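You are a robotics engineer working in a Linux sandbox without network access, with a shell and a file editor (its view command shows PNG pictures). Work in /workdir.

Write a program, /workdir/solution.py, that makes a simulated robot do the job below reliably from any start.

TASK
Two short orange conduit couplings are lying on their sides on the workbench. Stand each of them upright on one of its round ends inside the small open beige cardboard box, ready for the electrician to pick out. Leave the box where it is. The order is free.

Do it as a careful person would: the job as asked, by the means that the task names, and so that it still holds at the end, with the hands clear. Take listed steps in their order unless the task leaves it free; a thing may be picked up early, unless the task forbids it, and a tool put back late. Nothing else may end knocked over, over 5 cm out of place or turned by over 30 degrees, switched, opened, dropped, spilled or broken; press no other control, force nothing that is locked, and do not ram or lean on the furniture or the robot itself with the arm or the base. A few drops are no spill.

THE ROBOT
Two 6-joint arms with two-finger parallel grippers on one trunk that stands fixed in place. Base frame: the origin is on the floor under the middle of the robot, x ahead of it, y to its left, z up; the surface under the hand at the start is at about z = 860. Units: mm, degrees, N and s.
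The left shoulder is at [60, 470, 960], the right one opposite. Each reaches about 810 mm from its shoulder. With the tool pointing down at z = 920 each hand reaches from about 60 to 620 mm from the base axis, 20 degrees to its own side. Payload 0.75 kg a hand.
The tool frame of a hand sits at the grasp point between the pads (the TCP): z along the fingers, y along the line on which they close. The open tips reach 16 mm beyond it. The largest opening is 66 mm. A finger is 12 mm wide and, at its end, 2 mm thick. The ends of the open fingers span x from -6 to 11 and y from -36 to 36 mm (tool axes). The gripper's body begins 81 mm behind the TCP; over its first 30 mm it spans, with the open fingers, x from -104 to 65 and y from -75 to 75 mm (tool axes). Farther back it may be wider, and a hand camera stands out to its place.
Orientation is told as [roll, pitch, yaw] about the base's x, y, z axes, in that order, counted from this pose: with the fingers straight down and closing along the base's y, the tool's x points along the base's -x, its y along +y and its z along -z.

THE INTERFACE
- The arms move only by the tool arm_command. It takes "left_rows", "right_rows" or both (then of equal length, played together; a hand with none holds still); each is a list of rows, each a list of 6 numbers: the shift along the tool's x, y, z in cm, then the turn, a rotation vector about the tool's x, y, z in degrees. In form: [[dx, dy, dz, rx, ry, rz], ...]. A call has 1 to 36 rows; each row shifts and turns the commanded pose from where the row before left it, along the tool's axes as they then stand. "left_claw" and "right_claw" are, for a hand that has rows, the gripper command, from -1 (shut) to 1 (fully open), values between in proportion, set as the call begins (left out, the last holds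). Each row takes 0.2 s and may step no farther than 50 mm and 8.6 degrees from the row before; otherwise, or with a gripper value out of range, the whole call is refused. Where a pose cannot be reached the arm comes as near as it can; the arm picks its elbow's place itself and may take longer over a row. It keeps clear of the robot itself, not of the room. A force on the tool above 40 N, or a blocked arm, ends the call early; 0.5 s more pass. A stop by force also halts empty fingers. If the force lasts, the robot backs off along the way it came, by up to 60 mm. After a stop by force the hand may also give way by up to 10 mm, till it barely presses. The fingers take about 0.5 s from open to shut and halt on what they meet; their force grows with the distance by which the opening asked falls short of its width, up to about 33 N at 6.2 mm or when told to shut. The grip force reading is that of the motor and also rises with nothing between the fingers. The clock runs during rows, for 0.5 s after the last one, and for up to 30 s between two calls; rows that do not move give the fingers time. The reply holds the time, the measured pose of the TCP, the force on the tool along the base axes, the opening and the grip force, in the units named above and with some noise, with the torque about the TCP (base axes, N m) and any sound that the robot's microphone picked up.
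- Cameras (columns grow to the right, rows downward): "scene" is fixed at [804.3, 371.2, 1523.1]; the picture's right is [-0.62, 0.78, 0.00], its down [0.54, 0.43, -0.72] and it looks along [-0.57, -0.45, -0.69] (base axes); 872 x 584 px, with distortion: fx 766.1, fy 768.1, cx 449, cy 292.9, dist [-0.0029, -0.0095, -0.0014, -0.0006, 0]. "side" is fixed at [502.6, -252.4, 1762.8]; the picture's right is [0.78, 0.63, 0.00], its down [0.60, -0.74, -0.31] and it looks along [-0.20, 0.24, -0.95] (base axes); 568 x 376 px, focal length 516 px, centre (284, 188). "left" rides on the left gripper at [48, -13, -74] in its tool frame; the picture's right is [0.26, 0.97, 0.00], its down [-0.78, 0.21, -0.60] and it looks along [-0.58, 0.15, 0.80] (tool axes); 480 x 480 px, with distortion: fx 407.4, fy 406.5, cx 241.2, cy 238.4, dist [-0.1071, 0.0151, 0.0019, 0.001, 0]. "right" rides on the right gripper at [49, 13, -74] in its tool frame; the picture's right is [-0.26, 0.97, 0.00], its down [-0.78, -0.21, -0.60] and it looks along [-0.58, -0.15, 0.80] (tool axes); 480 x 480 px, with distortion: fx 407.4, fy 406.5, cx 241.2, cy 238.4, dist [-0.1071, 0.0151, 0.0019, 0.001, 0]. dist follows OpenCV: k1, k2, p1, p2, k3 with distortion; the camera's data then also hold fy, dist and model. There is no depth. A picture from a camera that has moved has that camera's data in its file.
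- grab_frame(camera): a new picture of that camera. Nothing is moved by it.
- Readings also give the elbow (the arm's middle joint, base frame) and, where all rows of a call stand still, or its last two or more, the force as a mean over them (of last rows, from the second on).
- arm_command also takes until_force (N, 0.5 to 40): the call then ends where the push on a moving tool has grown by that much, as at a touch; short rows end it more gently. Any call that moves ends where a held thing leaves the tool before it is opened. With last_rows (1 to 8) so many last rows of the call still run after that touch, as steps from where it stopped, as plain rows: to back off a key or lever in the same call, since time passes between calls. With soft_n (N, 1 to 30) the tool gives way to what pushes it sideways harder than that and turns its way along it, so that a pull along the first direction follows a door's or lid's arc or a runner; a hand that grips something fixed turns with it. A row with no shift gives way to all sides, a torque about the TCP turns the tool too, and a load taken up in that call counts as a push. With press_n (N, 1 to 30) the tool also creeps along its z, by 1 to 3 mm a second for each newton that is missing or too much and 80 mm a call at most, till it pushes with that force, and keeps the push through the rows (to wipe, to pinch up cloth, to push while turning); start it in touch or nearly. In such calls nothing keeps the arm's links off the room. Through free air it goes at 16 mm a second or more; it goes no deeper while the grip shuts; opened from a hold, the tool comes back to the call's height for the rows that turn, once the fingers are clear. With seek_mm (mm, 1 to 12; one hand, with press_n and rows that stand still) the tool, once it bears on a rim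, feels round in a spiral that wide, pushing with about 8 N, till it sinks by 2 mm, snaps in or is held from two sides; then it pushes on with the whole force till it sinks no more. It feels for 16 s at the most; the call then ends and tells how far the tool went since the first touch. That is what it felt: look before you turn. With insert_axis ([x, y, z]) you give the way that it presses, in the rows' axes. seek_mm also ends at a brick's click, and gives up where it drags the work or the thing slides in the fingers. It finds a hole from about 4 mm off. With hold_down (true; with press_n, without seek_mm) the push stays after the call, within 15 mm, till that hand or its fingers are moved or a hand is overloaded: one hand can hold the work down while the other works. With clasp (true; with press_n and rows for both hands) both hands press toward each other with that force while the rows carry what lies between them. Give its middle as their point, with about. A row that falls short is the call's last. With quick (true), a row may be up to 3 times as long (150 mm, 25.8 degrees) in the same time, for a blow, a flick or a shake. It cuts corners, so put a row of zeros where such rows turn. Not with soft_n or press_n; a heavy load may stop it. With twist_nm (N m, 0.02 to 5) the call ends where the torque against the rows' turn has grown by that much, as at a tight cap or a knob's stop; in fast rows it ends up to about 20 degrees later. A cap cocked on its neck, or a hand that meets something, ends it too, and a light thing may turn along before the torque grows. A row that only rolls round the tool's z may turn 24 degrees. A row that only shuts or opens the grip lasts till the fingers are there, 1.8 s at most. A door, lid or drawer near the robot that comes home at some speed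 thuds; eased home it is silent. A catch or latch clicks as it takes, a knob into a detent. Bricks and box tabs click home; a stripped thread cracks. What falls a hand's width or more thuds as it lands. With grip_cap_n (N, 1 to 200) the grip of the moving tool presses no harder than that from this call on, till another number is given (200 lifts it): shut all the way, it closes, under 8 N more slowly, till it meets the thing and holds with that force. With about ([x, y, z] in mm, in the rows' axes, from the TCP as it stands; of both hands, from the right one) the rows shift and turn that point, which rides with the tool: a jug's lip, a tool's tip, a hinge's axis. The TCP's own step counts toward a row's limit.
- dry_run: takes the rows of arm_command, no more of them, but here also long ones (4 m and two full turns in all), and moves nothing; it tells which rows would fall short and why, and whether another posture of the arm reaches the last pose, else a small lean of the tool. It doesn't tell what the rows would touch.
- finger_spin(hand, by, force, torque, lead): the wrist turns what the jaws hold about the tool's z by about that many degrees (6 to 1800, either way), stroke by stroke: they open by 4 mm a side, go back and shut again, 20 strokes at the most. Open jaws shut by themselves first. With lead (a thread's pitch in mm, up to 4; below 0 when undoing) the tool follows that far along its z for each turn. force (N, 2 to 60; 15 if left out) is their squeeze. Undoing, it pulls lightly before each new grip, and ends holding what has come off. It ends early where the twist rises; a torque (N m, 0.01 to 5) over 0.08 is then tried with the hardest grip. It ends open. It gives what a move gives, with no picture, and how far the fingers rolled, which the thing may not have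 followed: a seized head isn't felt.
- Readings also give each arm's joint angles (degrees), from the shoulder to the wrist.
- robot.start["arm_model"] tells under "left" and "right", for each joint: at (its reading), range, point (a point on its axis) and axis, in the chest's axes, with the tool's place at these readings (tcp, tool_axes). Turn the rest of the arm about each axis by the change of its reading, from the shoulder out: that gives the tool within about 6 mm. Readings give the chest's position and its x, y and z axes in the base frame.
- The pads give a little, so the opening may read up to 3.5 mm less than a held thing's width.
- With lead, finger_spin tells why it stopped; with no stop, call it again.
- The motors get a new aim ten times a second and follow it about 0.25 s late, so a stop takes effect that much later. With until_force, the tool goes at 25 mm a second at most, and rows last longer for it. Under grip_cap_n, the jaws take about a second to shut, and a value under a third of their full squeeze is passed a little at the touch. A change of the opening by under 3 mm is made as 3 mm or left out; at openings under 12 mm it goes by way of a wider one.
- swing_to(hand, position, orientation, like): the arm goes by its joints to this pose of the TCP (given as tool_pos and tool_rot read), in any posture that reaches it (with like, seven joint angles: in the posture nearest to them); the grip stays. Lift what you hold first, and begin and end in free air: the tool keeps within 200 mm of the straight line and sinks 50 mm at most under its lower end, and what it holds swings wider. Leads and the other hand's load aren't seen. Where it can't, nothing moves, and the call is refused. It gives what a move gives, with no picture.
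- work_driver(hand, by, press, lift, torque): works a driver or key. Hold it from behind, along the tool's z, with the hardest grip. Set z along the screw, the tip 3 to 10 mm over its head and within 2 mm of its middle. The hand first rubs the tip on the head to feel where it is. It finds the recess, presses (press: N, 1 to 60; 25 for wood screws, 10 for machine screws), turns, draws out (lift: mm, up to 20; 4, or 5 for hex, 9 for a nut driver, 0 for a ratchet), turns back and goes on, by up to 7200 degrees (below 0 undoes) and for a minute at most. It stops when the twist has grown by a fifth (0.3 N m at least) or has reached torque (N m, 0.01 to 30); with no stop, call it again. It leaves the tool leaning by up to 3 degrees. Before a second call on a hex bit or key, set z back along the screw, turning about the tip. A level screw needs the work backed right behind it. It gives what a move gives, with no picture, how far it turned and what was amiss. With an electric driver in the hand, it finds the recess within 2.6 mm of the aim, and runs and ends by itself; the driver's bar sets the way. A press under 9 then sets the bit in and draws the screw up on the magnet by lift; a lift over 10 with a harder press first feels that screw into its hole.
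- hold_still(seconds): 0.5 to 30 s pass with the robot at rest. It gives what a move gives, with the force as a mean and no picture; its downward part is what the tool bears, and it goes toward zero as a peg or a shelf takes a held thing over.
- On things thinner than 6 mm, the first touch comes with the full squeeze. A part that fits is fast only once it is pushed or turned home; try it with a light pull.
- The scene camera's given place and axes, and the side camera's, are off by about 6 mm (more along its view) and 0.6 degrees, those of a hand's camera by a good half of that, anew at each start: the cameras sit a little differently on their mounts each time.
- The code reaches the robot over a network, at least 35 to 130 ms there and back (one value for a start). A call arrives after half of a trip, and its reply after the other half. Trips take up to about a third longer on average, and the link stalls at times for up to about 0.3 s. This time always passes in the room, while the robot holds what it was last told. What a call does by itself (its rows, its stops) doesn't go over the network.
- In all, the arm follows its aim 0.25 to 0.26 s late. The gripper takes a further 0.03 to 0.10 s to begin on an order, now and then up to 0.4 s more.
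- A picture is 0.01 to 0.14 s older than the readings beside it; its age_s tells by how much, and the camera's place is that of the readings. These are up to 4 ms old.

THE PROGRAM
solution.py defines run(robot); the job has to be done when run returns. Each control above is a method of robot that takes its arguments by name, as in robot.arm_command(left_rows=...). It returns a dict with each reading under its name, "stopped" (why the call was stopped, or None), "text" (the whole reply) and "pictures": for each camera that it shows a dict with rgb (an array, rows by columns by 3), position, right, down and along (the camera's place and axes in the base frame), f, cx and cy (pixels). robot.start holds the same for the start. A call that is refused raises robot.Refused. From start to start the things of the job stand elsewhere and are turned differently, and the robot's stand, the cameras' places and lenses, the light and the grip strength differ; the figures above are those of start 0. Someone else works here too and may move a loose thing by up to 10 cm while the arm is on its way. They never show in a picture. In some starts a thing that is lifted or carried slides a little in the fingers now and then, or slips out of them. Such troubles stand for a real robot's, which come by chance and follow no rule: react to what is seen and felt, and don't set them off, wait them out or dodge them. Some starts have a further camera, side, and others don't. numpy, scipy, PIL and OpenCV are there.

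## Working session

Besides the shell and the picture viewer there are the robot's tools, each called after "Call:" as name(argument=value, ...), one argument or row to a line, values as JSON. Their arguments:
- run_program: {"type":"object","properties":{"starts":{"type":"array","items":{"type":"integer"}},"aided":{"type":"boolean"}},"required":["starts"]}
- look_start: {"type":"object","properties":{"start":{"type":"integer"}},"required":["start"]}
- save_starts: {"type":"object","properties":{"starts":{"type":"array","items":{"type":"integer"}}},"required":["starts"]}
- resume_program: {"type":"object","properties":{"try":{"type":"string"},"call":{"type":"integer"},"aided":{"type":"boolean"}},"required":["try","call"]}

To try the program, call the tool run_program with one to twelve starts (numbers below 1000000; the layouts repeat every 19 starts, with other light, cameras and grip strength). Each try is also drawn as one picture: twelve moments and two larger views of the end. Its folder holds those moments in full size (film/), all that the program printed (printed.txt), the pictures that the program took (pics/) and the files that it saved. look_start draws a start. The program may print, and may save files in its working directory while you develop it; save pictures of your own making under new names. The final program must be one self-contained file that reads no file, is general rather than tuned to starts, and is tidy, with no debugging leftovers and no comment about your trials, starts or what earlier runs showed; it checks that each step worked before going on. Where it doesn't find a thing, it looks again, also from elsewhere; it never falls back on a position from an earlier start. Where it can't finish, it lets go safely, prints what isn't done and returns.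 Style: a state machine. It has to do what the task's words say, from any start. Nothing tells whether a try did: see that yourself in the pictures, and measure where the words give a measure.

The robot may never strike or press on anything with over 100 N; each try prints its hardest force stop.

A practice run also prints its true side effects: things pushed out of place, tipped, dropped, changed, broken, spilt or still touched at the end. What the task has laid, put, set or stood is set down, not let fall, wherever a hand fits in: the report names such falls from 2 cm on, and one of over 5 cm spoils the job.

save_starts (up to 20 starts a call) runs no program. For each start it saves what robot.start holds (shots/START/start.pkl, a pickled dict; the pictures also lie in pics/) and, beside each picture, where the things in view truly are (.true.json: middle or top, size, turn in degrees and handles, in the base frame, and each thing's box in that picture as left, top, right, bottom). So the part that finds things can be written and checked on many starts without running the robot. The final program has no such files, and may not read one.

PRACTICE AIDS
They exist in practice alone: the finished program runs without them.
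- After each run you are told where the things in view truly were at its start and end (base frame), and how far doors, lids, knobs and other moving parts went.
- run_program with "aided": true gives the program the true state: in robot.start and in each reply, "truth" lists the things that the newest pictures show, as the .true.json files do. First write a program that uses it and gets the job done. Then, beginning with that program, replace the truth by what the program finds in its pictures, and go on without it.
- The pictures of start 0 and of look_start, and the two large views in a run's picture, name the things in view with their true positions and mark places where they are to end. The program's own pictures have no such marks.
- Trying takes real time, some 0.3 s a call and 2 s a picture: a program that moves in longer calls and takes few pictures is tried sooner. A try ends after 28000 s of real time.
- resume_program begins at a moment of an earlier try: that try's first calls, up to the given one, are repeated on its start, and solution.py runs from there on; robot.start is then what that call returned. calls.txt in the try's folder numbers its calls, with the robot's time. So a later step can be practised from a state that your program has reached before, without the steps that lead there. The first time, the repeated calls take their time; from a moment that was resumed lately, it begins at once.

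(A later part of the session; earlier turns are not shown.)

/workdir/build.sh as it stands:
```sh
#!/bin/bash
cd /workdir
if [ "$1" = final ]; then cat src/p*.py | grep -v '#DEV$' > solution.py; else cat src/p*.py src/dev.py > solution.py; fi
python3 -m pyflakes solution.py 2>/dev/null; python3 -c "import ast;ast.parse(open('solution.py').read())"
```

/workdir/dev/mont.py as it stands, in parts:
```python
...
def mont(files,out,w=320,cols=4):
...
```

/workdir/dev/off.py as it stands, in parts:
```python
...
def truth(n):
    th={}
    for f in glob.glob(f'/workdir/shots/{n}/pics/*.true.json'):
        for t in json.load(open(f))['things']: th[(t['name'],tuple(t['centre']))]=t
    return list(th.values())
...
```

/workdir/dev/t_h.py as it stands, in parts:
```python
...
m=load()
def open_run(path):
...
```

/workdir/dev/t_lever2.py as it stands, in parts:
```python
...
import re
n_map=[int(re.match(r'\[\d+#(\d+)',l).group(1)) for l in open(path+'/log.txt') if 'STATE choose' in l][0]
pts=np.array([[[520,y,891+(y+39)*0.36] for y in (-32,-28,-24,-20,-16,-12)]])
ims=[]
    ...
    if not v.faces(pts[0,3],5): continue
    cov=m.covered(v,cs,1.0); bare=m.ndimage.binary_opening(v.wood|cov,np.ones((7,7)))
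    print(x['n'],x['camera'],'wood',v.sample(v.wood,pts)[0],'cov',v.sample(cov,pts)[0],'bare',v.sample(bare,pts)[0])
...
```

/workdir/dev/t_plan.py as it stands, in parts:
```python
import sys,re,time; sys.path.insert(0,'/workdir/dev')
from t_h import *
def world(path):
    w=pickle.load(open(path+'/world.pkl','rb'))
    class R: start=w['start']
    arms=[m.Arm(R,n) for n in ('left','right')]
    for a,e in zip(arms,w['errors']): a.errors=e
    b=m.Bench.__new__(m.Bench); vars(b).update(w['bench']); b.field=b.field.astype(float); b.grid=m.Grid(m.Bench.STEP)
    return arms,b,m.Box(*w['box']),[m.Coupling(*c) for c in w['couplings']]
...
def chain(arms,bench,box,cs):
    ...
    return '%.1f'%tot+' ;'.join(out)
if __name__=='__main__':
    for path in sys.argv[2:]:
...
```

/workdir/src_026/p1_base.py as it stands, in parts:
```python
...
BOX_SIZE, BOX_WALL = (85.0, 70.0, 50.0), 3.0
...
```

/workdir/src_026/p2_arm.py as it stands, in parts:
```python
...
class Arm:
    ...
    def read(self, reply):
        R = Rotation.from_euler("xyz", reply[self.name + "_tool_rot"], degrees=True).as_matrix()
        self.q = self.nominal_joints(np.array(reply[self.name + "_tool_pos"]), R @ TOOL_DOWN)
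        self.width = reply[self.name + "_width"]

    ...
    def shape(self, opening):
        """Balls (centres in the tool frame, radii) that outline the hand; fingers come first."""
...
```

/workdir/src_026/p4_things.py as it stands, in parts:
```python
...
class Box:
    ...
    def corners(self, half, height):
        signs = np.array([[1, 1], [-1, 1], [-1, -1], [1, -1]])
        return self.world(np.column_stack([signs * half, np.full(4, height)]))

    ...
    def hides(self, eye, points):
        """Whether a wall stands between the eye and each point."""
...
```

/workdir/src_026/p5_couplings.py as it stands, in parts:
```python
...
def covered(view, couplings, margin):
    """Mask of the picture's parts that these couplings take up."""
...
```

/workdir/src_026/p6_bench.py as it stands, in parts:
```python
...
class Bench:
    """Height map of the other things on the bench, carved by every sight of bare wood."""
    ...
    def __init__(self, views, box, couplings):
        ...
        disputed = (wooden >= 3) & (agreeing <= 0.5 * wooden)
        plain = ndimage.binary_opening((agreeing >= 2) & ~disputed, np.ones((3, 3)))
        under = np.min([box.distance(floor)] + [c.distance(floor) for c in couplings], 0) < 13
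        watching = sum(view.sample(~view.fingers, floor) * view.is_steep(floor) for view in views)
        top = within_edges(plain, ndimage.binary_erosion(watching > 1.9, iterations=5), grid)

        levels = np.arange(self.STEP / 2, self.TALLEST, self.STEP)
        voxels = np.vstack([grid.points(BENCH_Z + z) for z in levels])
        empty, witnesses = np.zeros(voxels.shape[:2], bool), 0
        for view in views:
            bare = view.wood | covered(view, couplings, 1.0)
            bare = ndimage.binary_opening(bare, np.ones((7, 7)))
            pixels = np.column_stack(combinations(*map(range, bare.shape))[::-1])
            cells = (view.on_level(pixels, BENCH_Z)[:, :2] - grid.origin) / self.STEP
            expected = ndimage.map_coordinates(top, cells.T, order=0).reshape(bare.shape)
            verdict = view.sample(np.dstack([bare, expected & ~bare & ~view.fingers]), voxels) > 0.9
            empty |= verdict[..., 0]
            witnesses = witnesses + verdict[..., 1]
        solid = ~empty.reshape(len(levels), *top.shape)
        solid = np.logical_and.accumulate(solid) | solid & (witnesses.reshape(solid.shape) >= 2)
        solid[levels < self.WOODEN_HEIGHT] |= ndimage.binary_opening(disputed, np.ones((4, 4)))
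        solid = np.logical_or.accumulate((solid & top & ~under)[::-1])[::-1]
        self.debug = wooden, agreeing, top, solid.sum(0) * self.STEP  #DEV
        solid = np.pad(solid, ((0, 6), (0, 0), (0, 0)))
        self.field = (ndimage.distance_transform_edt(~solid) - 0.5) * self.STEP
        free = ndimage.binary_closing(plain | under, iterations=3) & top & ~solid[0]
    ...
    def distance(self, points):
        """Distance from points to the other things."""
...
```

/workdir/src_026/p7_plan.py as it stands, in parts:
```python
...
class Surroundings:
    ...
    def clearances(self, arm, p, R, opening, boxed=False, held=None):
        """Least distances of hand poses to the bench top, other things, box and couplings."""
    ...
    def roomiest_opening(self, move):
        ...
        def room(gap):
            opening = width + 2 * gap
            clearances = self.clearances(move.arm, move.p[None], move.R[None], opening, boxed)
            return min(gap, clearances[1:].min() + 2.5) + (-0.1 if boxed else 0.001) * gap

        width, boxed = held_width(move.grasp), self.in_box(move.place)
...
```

View /workdir/pics/m.png

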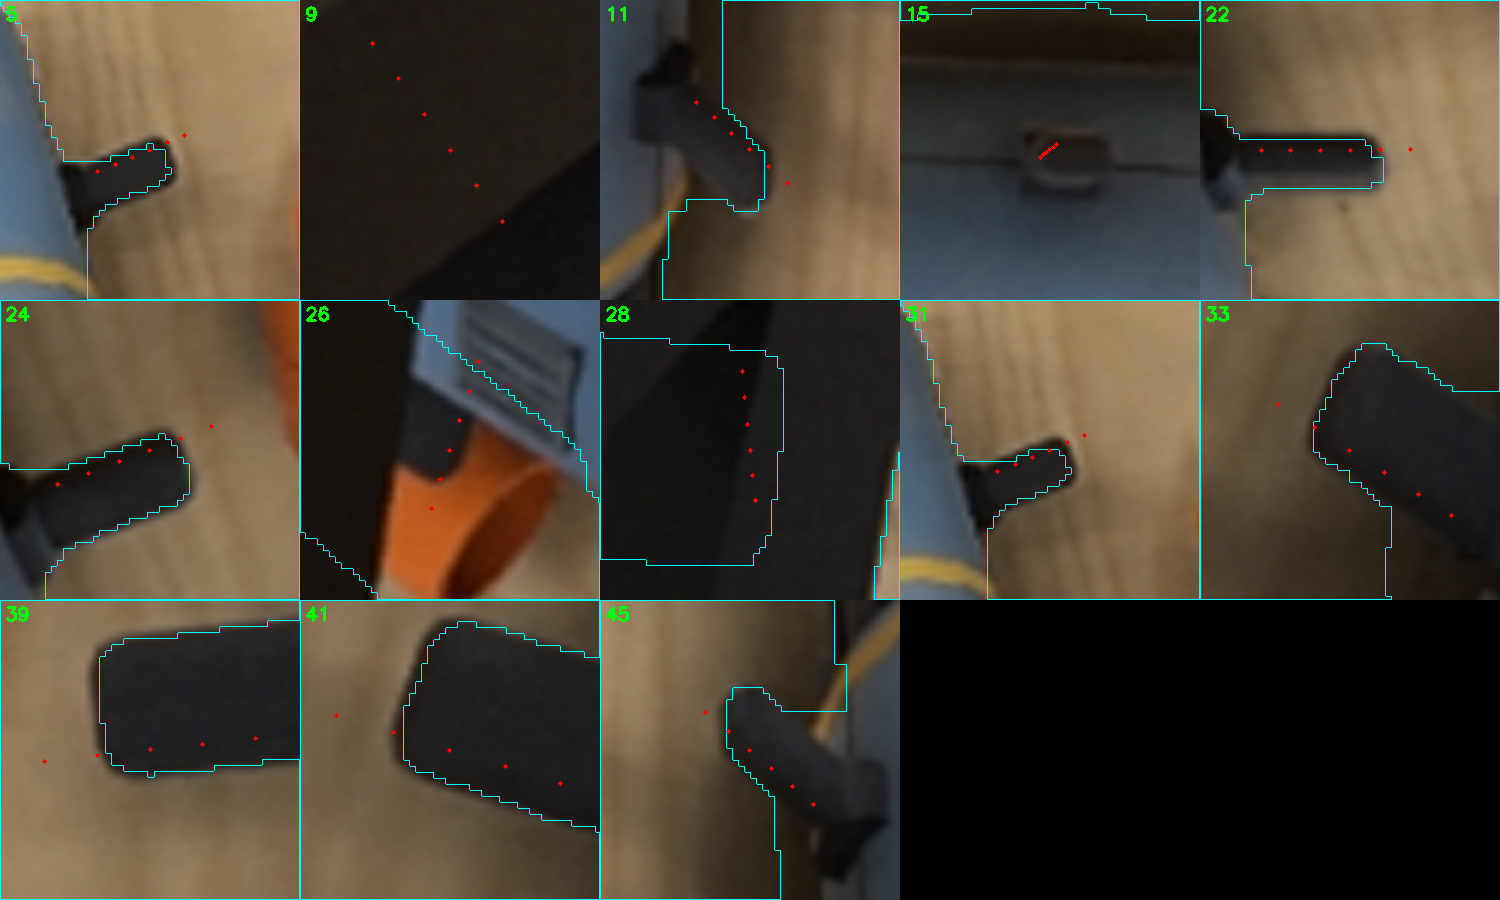

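```bash
cd /workdir && nproc && ls -d runs/018_* runs/023_* runs/026_* runs/012_* | tr '\n' ' ' && python3 - <<'E'
import sys; sys.path.insert(0,'dev'); from sub import sub
sub('p6_bench.py',("""            bare = view.wood | covered(view, couplings, 1.0)
""","""            ours = covered(view, couplings, 1.0) & ndimage.binary_dilation(view.orange)
            bare = view.wood | ours
"""))
E
cat > dev/t_remap.py <<'E'
import sys,re; sys.path.insert(0,'/workdir/dev')
from t_plan import *
from multiprocessing import Pool
import json
cv2.setNumThreads(1)
def one(path):
    arms,view,meta,w=open_run(path)
    n_map=[int(re.match(r'\[\d+#(\d+)',l).group(1)) for l in open(path+'/log.txt') if 'STATE choose' in l][0]
    views=[view(x['n']) for k,x in enumerate(meta) if x['n']<=n_map and (x['camera']!='scene' or k==0)]
    al,old,box,cs=world(path)
    new=m.Bench(views,box,cs)
    s=int(re.search(r'start(\d+)',path).group(1))
    lever=[np.array(t['handles'][0]) for t in truth(s%19) if t['name']=='cordless drill direction switch']
    d=lambda b:'%5.1f'%b.distance(np.array(lever))[0] if lever else '    -'
    a=chain(al,old,box,list(cs)); al=world(path)[0]; b=chain(al,new,box,list(cs))
    h=new.debug[3]; im=cv2.applyColorMap((h*3).astype(np.uint8),cv2.COLORMAP_JET); im[h==0]=90; im[new.room>36]=200; im[~new.debug[2]]=0
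    im[(h>0)&(old.field[0]>0)]=(255,255,255)
    im=cv2.resize(im,None,fx=2,fy=2,interpolation=cv2.INTER_NEAREST)
    px=lambda p: tuple(((p[:2]-new.grid.origin)/2)[::-1].astype(int).tolist())
    cv2.polylines(im,[np.array([px(c) for c in box.corners(m.BOX_INNER+3,0)])],True,(255,0,255),1)
    for c in cs: cv2.line(im,px(c.centre-c.axis*22),px(c.centre+c.axis*22),(255,0,255),3)
    cv2.putText(im,'%d L%d'%(s,s%19),(5,20),0,.6,(0,255,0),2)
    return 'L%2d %5d lever %s %s | %s | %s'%(s%19,s,d(old),d(new),a.ljust(58),b),im
if __name__=='__main__':
    paths=sorted(sys.argv[1:],key=lambda p:int(re.search(r'start(\d+)',p).group(1))%19)
    with Pool(3) as P: r=P.map(one,paths,1)
    for t,_ in r: print(t)
    pickle.dump([i for _,i in r],open('/workdir/pics/maps.pkl','wb'))
    mont([i for _,i in r][:16],'/workdir/pics/m.png',460,4)
E
time OMP_NUM_THREADS=1 OPENBLAS_NUM_THREADS=1 python3 dev/t_remap.py runs/028_* runs/023_*
```

```text
2
runs/012_start190 runs/012_start229 runs/012_start268 runs/012_start307 runs/012_start346 runs/012_start385 runs/012_start424 runs/012_start463 runs/012_start502 runs/012_start541 runs/012_start580 runs/012_start619 runs/018_start2014 runs/018_start2110 runs/018_start2206 runs/018_start2321 runs/018_start2417 runs/018_start3223 runs/018_start3319 runs/018_start3415 runs/018_start3530 runs/018_start3626 runs/018_start3722 runs/018_start3818 runs/023_start6000 runs/023_start6001 runs/023_start6002 runs/023_start6003 runs/023_start6004 runs/023_start6005 runs/023_start6006 runs/023_start6007 runs/023_start6008 runs/023_start6009 runs/023_start6010 runs/023_start6011 runs/026_start6023 runs/026_start6024 runs/026_start6026 runs/026_start6042 runs/026_start6043 runs/026_start6061 L 0  6004 lever   1.0   1.0 | 7.9 l46>B(0/9) ; r-41>S l31>B(0/6)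                         | 7.9 l46>B(0/9) ; r-41>S l31>B(0/6)
L 1  6005 lever  -2.0  -2.0 | 5.6 r-41>B(0/9) ; l-46>S l20>B(2/7)                        | 5.6 r-41>B(0/9) ; l-46>S l20>B(2/7)
L 2  6006 lever     -     - | 7.2 lE>L l-36>B(0/9) ; r56>S l26>B(1/9)                    | 7.2 lE>L l-36>B(0/9) ; r56>S l26>B(1/9)
L 3  6007 lever   0.0   0.0 | 6.5 l-36>B(1/9) ; r-41>S l31>B(1/7)                        | 6.5 l-36>B(1/9) ; r-41>S l31>B(1/7)
L 4  6008 lever   1.0   1.0 | 5.6 r-51>S l20>B(2/9) ; l51>S l12>B(2/9)                   | 5.6 r-51>S l20>B(2/9) ; l51>S l12>B(2/9)
L 5  6009 lever  -2.0  -2.0 | 6.1 r90>L l-36>B(1/9) ; l51>S l12>B(2/7)                   | 6.1 r90>L l-36>B(1/9) ; l51>S l12>B(2/7)
L 6  6010 lever  -1.0  -1.0 | 6.5 l-36>B(1/9) ; lE>L r-46>S l12>B(2/7)                   | 6.5 l-36>B(1/9) ; lE>L r-46>S l12>B(2/7)
L 7  6011 lever  -2.0  -2.0 | 4.9 l-36>B(1/9) ; l56>S l0>B(3/9)                          | 4.9 l-36>B(1/9) ; l56>S l0>B(3/9)
L 9    28 lever  13.8  -1.0 | 5.0 r46>B(0/9) ; l-46>S l0>B(3/6)                          | 5.5 r46>B(0/9) ; l-46>S l0>B(3/6)
L 9  7001 lever  13.8  -1.0 | 5.0 r46>B(0/9) ; l-46>S l0>B(3/6)                          | 5.6 r46>B(0/9) ; l-46>S l0>B(3/6)
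L 9     9 lever  15.5   2.4 | 5.0 r46>B(0/9) ; l-46>S l0>B(3/6)                          | 5.6 r46>B(0/9) ; l-46>S l0>B(3/6)
L15  6000 lever  -1.0  -1.0 | 4.9 l-36>B(1/9) ; l-46>S l12>B(2/9)                        | 4.9 l-36>B(1/9) ; l-46>S l12>B(2/9)
L16  6001 lever  -2.0  -2.0 | 5.5 l-46>S l12>B(2/9) ; l56>S l12>B(2/9)                   | 5.5 l-46>S l12>B(2/9) ; l56>S l12>B(2/9)
L17  6002 lever  -1.5  -1.5 | 5.0 l-36>B(1/9) ; l-46>S l12>B(2/7)                        | 5.0 l-36>B(1/9) ; l-46>S l12>B(2/7)
L18  6003 lever  -2.0  -2.0 | 6.5 l-36>B(1/9) ; l-46>S l31>B(1/7)                        | 6.5 l-36>B(1/9) ; l-46>S l31>B(1/7)
real	1m52.749s
user	3m33.642s
sys	0m5.470s
```

```bash
cd /workdir && python3 - <<'E'
import sys; sys.path.insert(0,'dev'); from sub import sub
sub('p7_plan.py',("""            clearances = self.clearances(move.arm, move.p[None], move.R[None], opening, boxed)
            return min(gap, clearances[1:].min() + 2.5) + (-0.1 if boxed else 0.001) * gap
""","""            _, things, *ours = self.clearances(move.arm, move.p[None], move.R[None], opening, boxed)
            return min(gap, things[0], np.min(ours) + 2.5) + (-0.1 if boxed else 0.001) * gap
"""))
E
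sel=""; for d in runs/012_* runs/018_*; do s=${d##*start}; l=$((s%19)); if [ $l -ge 8 ] && [ $l -le 14 ] && [ -f $d/meta.pkl ] && [ -f $d/world.pkl ]; then sel="$sel $d"; fi; done; echo $sel
time OMP_NUM_THREADS=1 OPENBLAS_NUM_THREADS=1 python3 dev/t_remap.py $sel runs/026_*
```

```text
runs/012_start502 runs/012_start541 runs/012_start580 runs/012_start619 runs/018_start3223 runs/018_start3319 runs/018_start3415
L 0  6023 lever   1.0   1.0 | 7.9 l46>B(0/9) ; r-41>S l31>B(0/6)                         | 7.9 l46>B(0/9) ; r-41>S l31>B(0/6)
L 0  6042 lever   6.1   6.1 | 9.5 l46>B(0/9) ; r-41>S l31>B(0/6)                         | 9.5 l46>B(0/9) ; r-41>S l31>B(0/6)
L 0  6061 lever  13.5  13.5 | 7.9 l46>B(0/9) ; r-41>S l31>B(0/6)                         | 7.9 l46>B(0/9) ; r-41>S l31>B(0/6)
L 1  6024 lever  -2.0  -2.0 | 6.1 r-51>S r36>B(0/9) ; l-46>S l26>B(1/6)                  | 6.1 r-51>S r36>B(0/9) ; l-46>S l26>B(1/6)
L 1  6043 lever  -2.0  -2.0 | 5.7 r-41>B(0/9) ; l-46>S l20>B(2/7)                        | 5.7 r-41>B(0/9) ; l-46>S l20>B(2/7)
L 3  6026 lever   0.0   0.0 | 6.5 l-36>B(1/9) ; r-41>S l31>B(1/7)                        | 6.5 l-36>B(1/9) ; r-41>S l31>B(1/7)
L 8   502 lever   2.4  -2.0 | 7.9 rE>L l-46>S r0>B(3/9) ; lE>L l-46>S r0>B(3/9)          | 7.9 rE>L l-46>S r0>B(3/9) ; lE>L l-46>S r0>B(3/9)
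L 9   541 lever  16.8  -1.0 | 4.8 l-46>S l0>B(3/9) ; l-46>S l0>B(3/9)                    | 5.3 l-46>S l0>B(3/9) ; l-46>S l0>B(3/9)
L10   580 lever  -1.0  -1.0 | 5.2 r-36>B(1/9) ; l56>S r12>B(2/9)                         | 5.2 r-36>B(1/9) ; l56>S r12>B(2/9)
L11   619 lever  -2.0  -2.0 | 8.7 l-41>S r41>B(1/9) ; r56>S r31>B(0/6)                   | 8.7 l-41>S r41>B(1/9) ; r56>S r31>B(0/6)
L12  3223 lever  -2.0  -2.0 | 5.7 l-51>S l12>B(2/9) ; l-36>S l12>B(2/9)                  | 5.7 l-51>S l12>B(2/9) ; l-36>S l12>B(2/9)
L13  3319 lever   0.7   0.7 | 5.5 l-51>S l0>B(3/9) ; l-46>S l0>B(3/9)                    | 5.5 l-51>S l0>B(3/9) ; l-46>S l0>B(3/9)
L14  3415 lever  -1.0  -1.0 | 5.5 r-36>B(1/9) ; l51>S r12>B(2/9)                         | 5.5 r-36>B(1/9) ; l51>S r12>B(2/9)
real	1m39.084s
user	3m1.916s
sys	0m5.170s
```

View /workdir/pics/m.png

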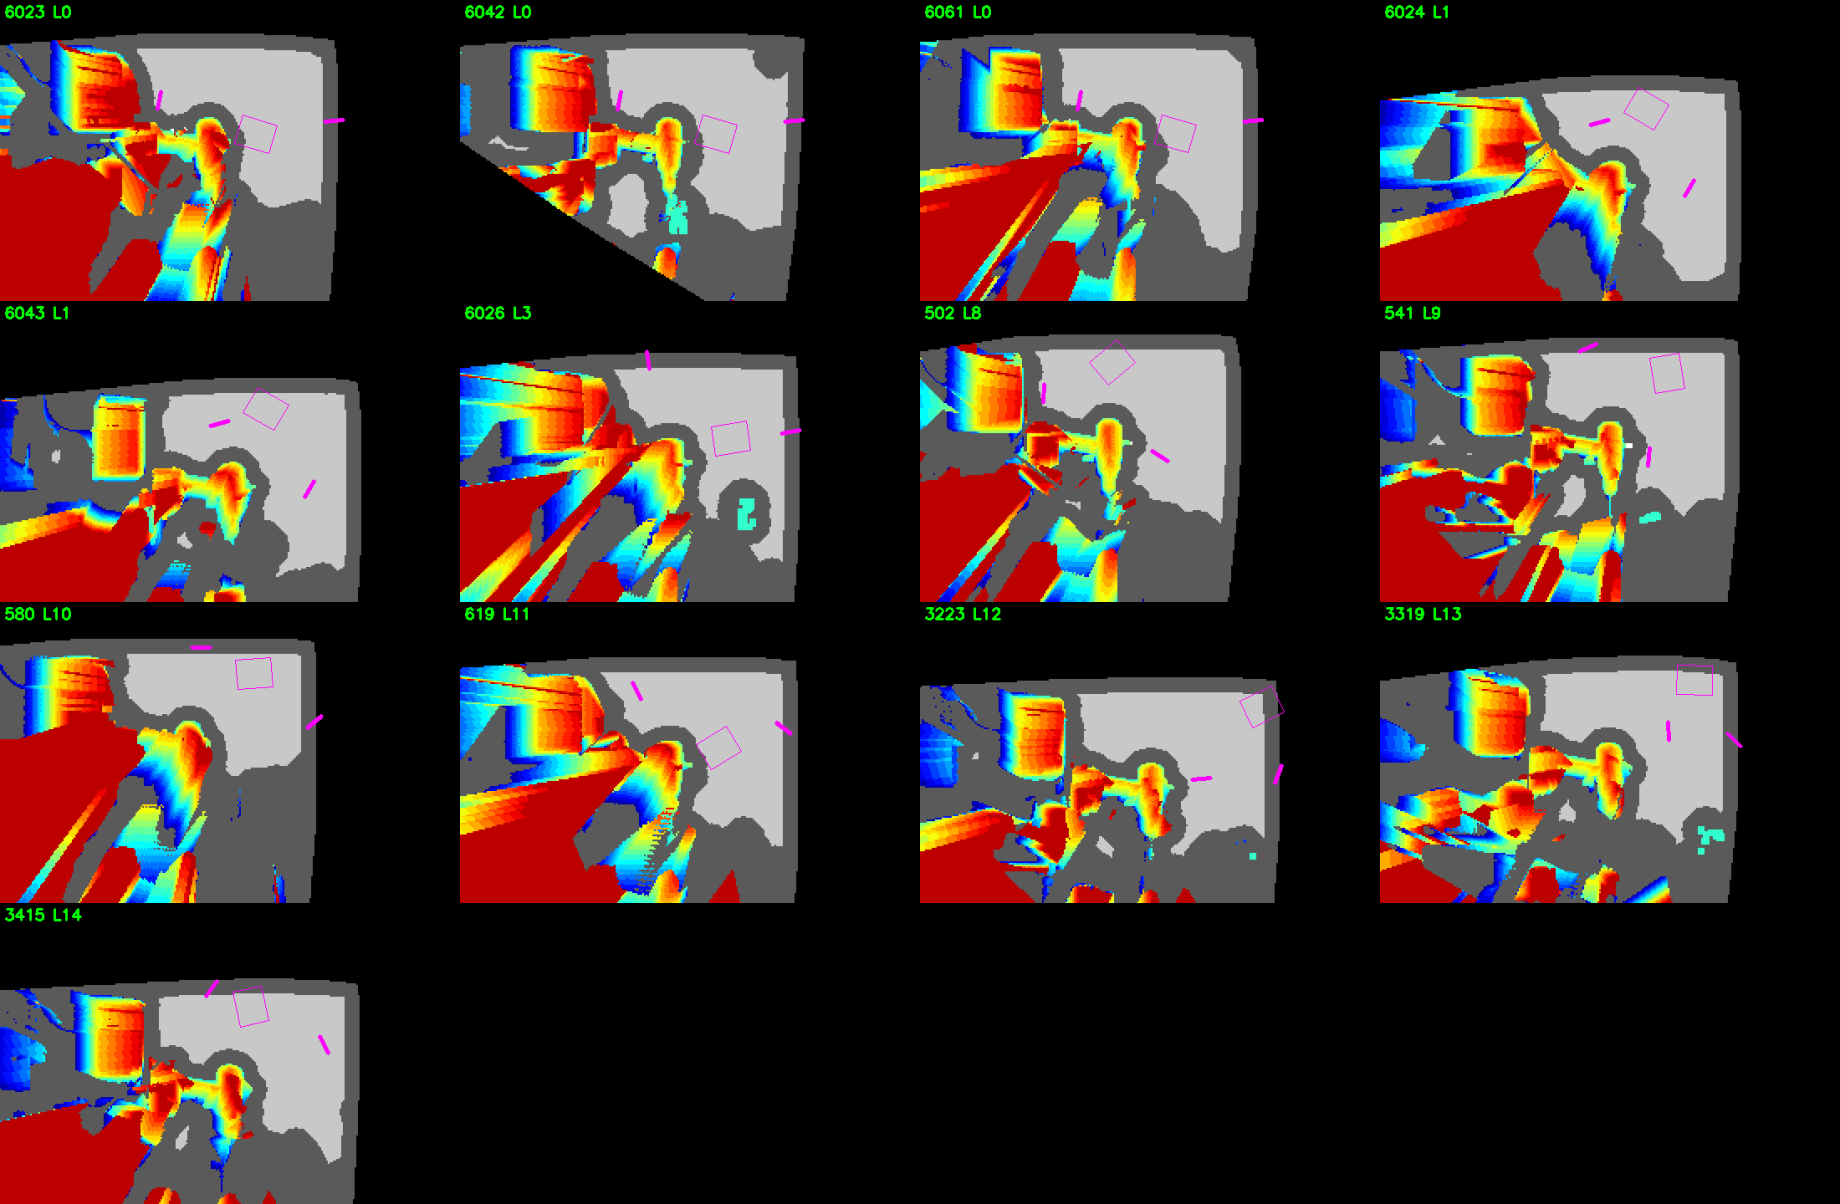

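```bash
cd /workdir && python3 - <<'E'
s=open('dev/t_lever2.py').read()
s=s.replace("pts=np.array([[[520,y,891+(y+39)*0.36] for y in (-32,-28,-24,-20,-16,-12)]])",
"piv=np.array([t['pivot'] for t in truth(int(re.search(r'start(\\d+)',path).group(1))%19) if t['name']=='cordless drill direction switch'][0])\npts=np.array([[piv+[0,y,y*0.33] for y in (7,11,15,19,22)]])")
s=s.replace("cov=m.covered(v,cs,1.0);","cov=m.covered(v,cs,1.0)&m.ndimage.binary_dilation(v.orange);")
open('dev/t_lever2.py','w').write(s)
E
python3 dev/t_lever2.py runs/026_start6061
```

```text
5 scene wood [0. 0. 0. 0. 1.] cov [0. 0. 0. 0. 0.] bare [0. 0. 0. 0. 1.]
11 left wood [0. 0. 0. 0. 1.] cov [0. 0. 0. 0. 0.] bare [0. 0. 0. 0. 1.]
15 left wood [1. 1. 1. 1. 1.] cov [0. 0. 0. 0. 0.] bare [1. 1. 1. 1. 1.]
22 right wood [0. 0. 0. 0. 1.] cov [0. 0. 0. 0. 0.] bare [0. 0. 0. 0. 1.]
24 right wood [0. 0. 0. 0. 1.] cov [0. 0. 0. 0. 0.] bare [0. 0. 0. 0. 1.]
26 right wood [0. 0. 0. 0. 0.] cov [0. 0. 0. 0. 0.] bare [0. 0. 0. 0. 0.]
28 right wood [0. 0. 0. 0. 0.] cov [0. 0. 0. 0. 0.] bare [0. 0. 0. 0. 0.]
31 scene wood [0. 0. 0. 0. 1.] cov [0. 0. 0. 0. 0.] bare [0. 0. 0. 0. 1.]
37 right wood [0.  0.  0.  0.  0.4] cov [0. 0. 0. 0. 0.] bare [0. 0. 0. 0. 0.]
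39 right wood [0.  0.  0.  0.  0.4] cov [0. 0. 0. 0. 0.] bare [0. 0. 0. 0. 0.]
41 right wood [0. 0. 0. 0. 1.] cov [0. 0. 0. 0. 0.] bare [0. 0. 0. 0. 1.]
```

View /workdir/pics/m.png

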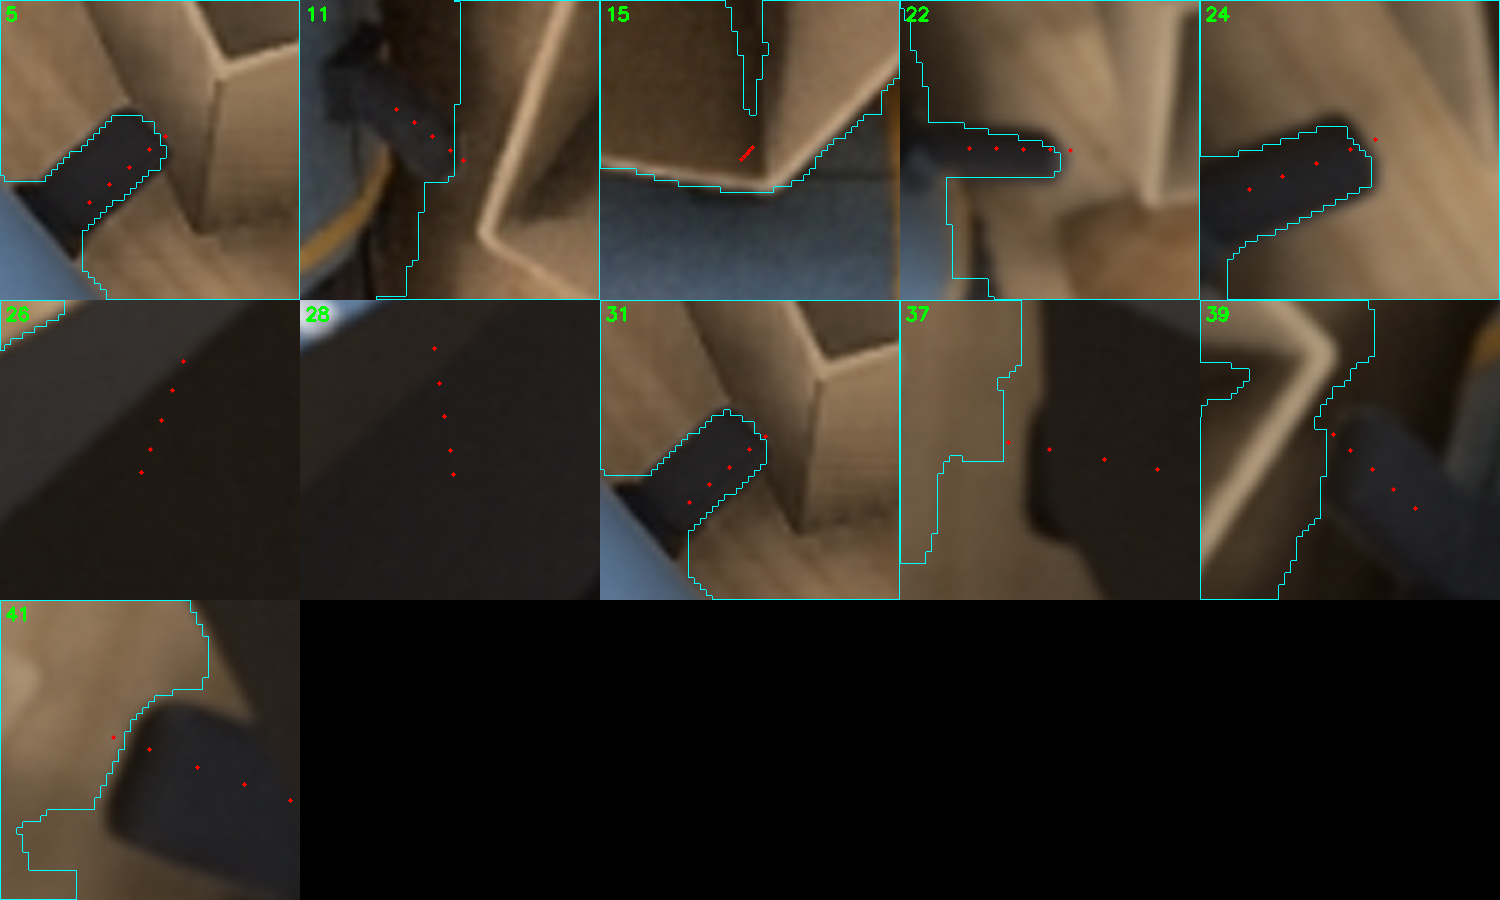

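```bash
cd /workdir && python3 - <<'E'
import sys; sys.path.insert(0,'dev'); from sub import sub
sub('p6_bench.py',("""            empty |= verdict[..., 0]
""","""            hidden = np.zeros(empty.shape, bool)
            hidden[by_box] = box.hides(view.t, voxels[by_box])
            empty |= verdict[..., 0] & ~hidden
"""),("""        empty, witnesses = np.zeros(voxels.shape[:2], bool), 0
""","""        by_box = box.distance(voxels) < 2 * BOX_SIZE[2]
        empty, witnesses = np.zeros(voxels.shape[:2], bool), 0
"""),("""            bare = view.wood | ours
            bare = ndimage.binary_opening(bare, np.ones((7, 7)))
""","""            bare = ndimage.binary_opening(view.wood | ours, np.ones((7, 7)))
"""))
E
sed -n 40,80p src/p6_bench.py
time OMP_NUM_THREADS=1 OPENBLAS_NUM_THREADS=1 python3 dev/t_remap.py runs/012_start502 runs/012_start541 runs/012_start580 runs/012_start619 runs/018_start3223 runs/018_start3319 runs/018_start3415 runs/026_* runs/023_* runs/028_*
```

```text
    STEP, TALLEST, WOODEN_HEIGHT = 4.0, 80.0, 36.0

    def __init__(self, views, box, couplings):
        self.grid = grid = Grid(self.STEP)
        floor = grid.points(BENCH_Z)
        wooden, agreeing = grain_agreement(views, box, grid)
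        disputed = (wooden >= 3) & (agreeing <= 0.5 * wooden)
        plain = ndimage.binary_opening((agreeing >= 2) & ~disputed, np.ones((3, 3)))
        under = np.min([box.distance(floor)] + [c.distance(floor) for c in couplings], 0) < 13
        watching = sum(view.sample(~view.fingers, floor) * view.is_steep(floor) for view in views)
        top = within_edges(plain, ndimage.binary_erosion(watching > 1.9, iterations=5), grid)

        levels = np.arange(self.STEP / 2, self.TALLEST, self.STEP)
        voxels = np.vstack([grid.points(BENCH_Z + z) for z in levels])
        by_box = box.distance(voxels) < 2 * BOX_SIZE[2]
        empty, witnesses = np.zeros(voxels.shape[:2], bool), 0
        for view in views:
            ours = covered(view, couplings, 1.0) & ndimage.binary_dilation(view.orange)
            bare = ndimage.binary_opening(view.wood | ours, np.ones((7, 7)))
            pixels = np.column_stack(combinations(*map(range, bare.shape))[::-1])
            cells = (view.on_level(pixels, BENCH_Z)[:, :2] - grid.origin) / self.STEP
            expected = ndimage.map_coordinates(top, cells.T, order=0).reshape(bare.shape)
            verdict = view.sample(np.dstack([bare, expected & ~bare & ~view.fingers]), voxels) > 0.9
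            hidden = np.zeros(empty.shape, bool)
            hidden[by_box] = box.hides(view.t, voxels[by_box])
            empty |= verdict[..., 0] & ~hidden
            witnesses = witnesses + verdict[..., 1]
        solid = ~empty.reshape(len(levels), *top.shape)
        solid = np.logical_and.accumulate(solid) | solid & (witnesses.reshape(solid.shape) >= 2)
        solid[levels < self.WOODEN_HEIGHT] |= ndimage.binary_opening(disputed, np.ones((4, 4)))
        solid = np.logical_or.accumulate((solid & top & ~under)[::-1])[::-1]
        self.debug = wooden, agreeing, top, solid.sum(0) * self.STEP  #DEV
        solid = np.pad(solid, ((0, 6), (0, 0), (0, 0)))
        self.field = (ndimage.distance_transform_edt(~solid) - 0.5) * self.STEP
        free = ndimage.binary_closing(plain | under, iterations=3) & top & ~solid[0]
        self.room = ndimage.distance_transform_edt(free) * self.STEP

    def room_at(self, points):
        """How far the bare bench reaches round points."""
        cells = (points[:, :2] - self.grid.origin) / self.STEP
L 0  6023 lever   1.0   1.0 | 7.9 l46>B(0/9) ; r-41>S l31>B(0/6)                         | 7.9 l46>B(0/9) ; r-41>S l31>B(0/6)
L 0  6042 lever   6.1   1.0 | 9.5 l46>B(0/9) ; r-41>S l31>B(0/6)                         | 9.5 l46>B(0/9) ; r-41>S l31>B(0/6)
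L 0  6061 lever  13.5   3.2 | 7.9 l46>B(0/9) ; r-41>S l31>B(0/6)                         | 7.9 l46>B(0/9) ; r-41>S l31>B(0/6)
L 0  6004 lever   1.0   1.0 | 7.9 l46>B(0/9) ; r-41>S l31>B(0/6)                         | 7.9 l46>B(0/9) ; r-41>S l31>B(0/6)
L 1  6024 lever  -2.0  -2.0 | 6.1 r-51>S r36>B(0/9) ; l-46>S l26>B(1/6)                  | 6.1 r-51>S r36>B(0/9) ; l-46>S l26>B(1/6)
L 1  6043 lever  -2.0  -2.0 | 5.7 r-41>B(0/9) ; l-46>S l20>B(2/7)                        | 5.7 r-41>B(0/9) ; l-46>S l20>B(2/7)
L 1  6005 lever  -2.0  -2.0 | 5.6 r-41>B(0/9) ; l-46>S l20>B(2/7)                        | 5.6 r-41>B(0/9) ; l-46>S l20>B(2/7)
L 2  6006 lever     -     - | 7.2 lE>L l-36>B(0/9) ; r56>S l26>B(1/9)                    | 7.2 lE>L l-36>B(0/9) ; r56>S l26>B(1/9)
L 3  6026 lever   0.0   0.0 | 6.5 l-36>B(1/9) ; r-41>S l31>B(1/7)                        | 6.5 l-36>B(1/9) ; r-41>S l31>B(1/7)
L 3  6007 lever   0.0   0.0 | 6.5 l-36>B(1/9) ; r-41>S l31>B(1/7)                        | 6.5 l-36>B(1/9) ; r-41>S l31>B(1/7)
L 4  6008 lever   1.0   1.0 | 5.6 r-51>S l20>B(2/9) ; l51>S l12>B(2/9)                   | 5.6 r-51>S l20>B(2/9) ; l51>S l12>B(2/9)
L 5  6009 lever  -2.0  -2.0 | 6.1 r90>L l-36>B(1/9) ; l51>S l12>B(2/7)                   | 6.1 r90>L l-36>B(1/9) ; l51>S l12>B(2/7)
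L 6  6010 lever  -1.0  -1.0 | 6.5 l-36>B(1/9) ; lE>L r-46>S l12>B(2/7)                   | 6.5 l-36>B(1/9) ; lE>L r-46>S l12>B(2/7)
L 7  6011 lever  -2.0  -2.0 | 4.9 l-36>B(1/9) ; l56>S l0>B(3/9)                          | 4.9 l-36>B(1/9) ; l56>S l0>B(3/9)
L 8   502 lever   2.4  -2.0 | 7.9 rE>L l-46>S r0>B(3/9) ; lE>L l-46>S r0>B(3/9)          | 7.9 rE>L l-46>S r0>B(3/9) ; lE>L l-46>S r0>B(3/9)
L 9   541 lever  16.8  -1.0 | 4.8 l-46>S l0>B(3/9) ; l-46>S l0>B(3/9)                    | 5.3 l-46>S l0>B(3/9) ; l-46>S l0>B(3/9)
L 9    28 lever  13.8  -1.0 | 5.0 r46>B(0/9) ; l-46>S l0>B(3/6)                          | 5.5 r46>B(0/9) ; l-46>S l0>B(3/6)
L 9  7001 lever  13.8  -1.0 | 5.0 r46>B(0/9) ; l-46>S l0>B(3/6)                          | 5.6 r46>B(0/9) ; l-46>S l0>B(3/6)
L 9     9 lever  15.5   2.4 | 5.0 r46>B(0/9) ; l-46>S l0>B(3/6)                          | 5.6 r46>B(0/9) ; l-46>S l0>B(3/6)
L10   580 lever  -1.0  -1.0 | 5.2 r-36>B(1/9) ; l56>S r12>B(2/9)                         | 5.2 r-36>B(1/9) ; l56>S r12>B(2/9)
L11   619 lever  -2.0  -2.0 | 8.7 l-41>S r41>B(1/9) ; r56>S r31>B(0/6)                   | 8.7 l-41>S r41>B(1/9) ; r56>S r31>B(0/6)
L12  3223 lever  -2.0  -2.0 | 5.7 l-51>S l12>B(2/9) ; l-36>S l12>B(2/9)                  | 5.7 l-51>S l12>B(2/9) ; l-36>S l12>B(2/9)
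L13  3319 lever   0.7   0.7 | 5.5 l-51>S l0>B(3/9) ; l-46>S l0>B(3/9)                    | 5.5 l-51>S l0>B(3/9) ; l-46>S l0>B(3/9)
L14  3415 lever  -1.0  -1.0 | 5.5 r-36>B(1/9) ; l51>S r12>B(2/9)                         | 5.5 r-36>B(1/9) ; l51>S r12>B(2/9)
L15  6000 lever  -1.0  -1.0 | 4.9 l-36>B(1/9) ; l-46>S l12>B(2/9)                        | 4.9 l-36>B(1/9) ; l-46>S l12>B(2/9)
L16  6001 lever  -2.0  -2.0 | 5.5 l-46>S l12>B(2/9) ; l56>S l12>B(2/9)                   | 5.5 l-46>S l12>B(2/9) ; l56>S l12>B(2/9)
L17  6002 lever  -1.5  -1.5 | 5.0 l-36>B(1/9) ; l-46>S l12>B(2/7)                        | 5.0 l-36>B(1/9) ; l-46>S l12>B(2/7)
L18  6003 lever  -2.0  -2.0 | 6.5 l-36>B(1/9) ; l-46>S l31>B(1/7)                        | 6.5 l-36>B(1/9) ; l-46>S l31>B(1/7)
real	3m43.632s
user	6m46.876s
sys	0m8.572s
```

View /workdir/pics/m.png

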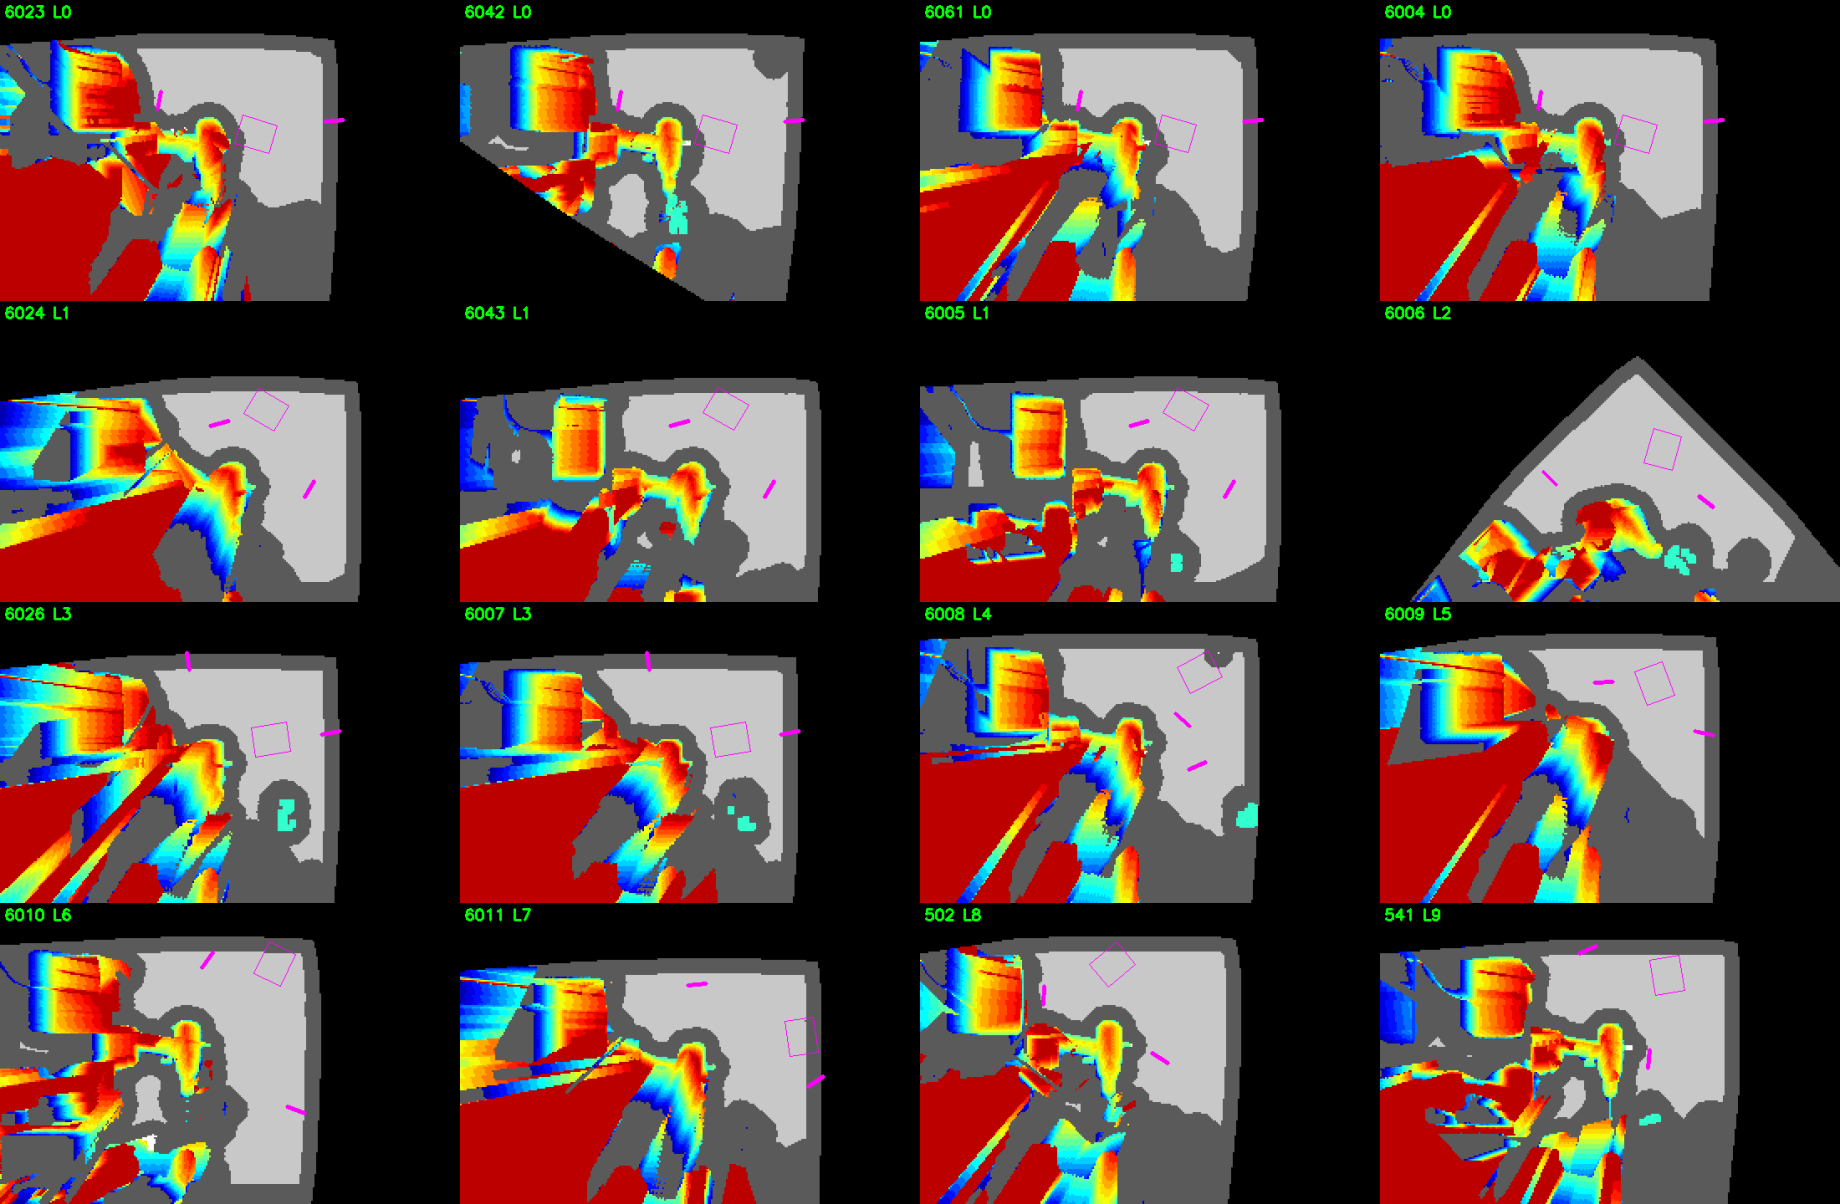

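```bash
cd /workdir && ./build.sh && echo built
```

```text
built
```

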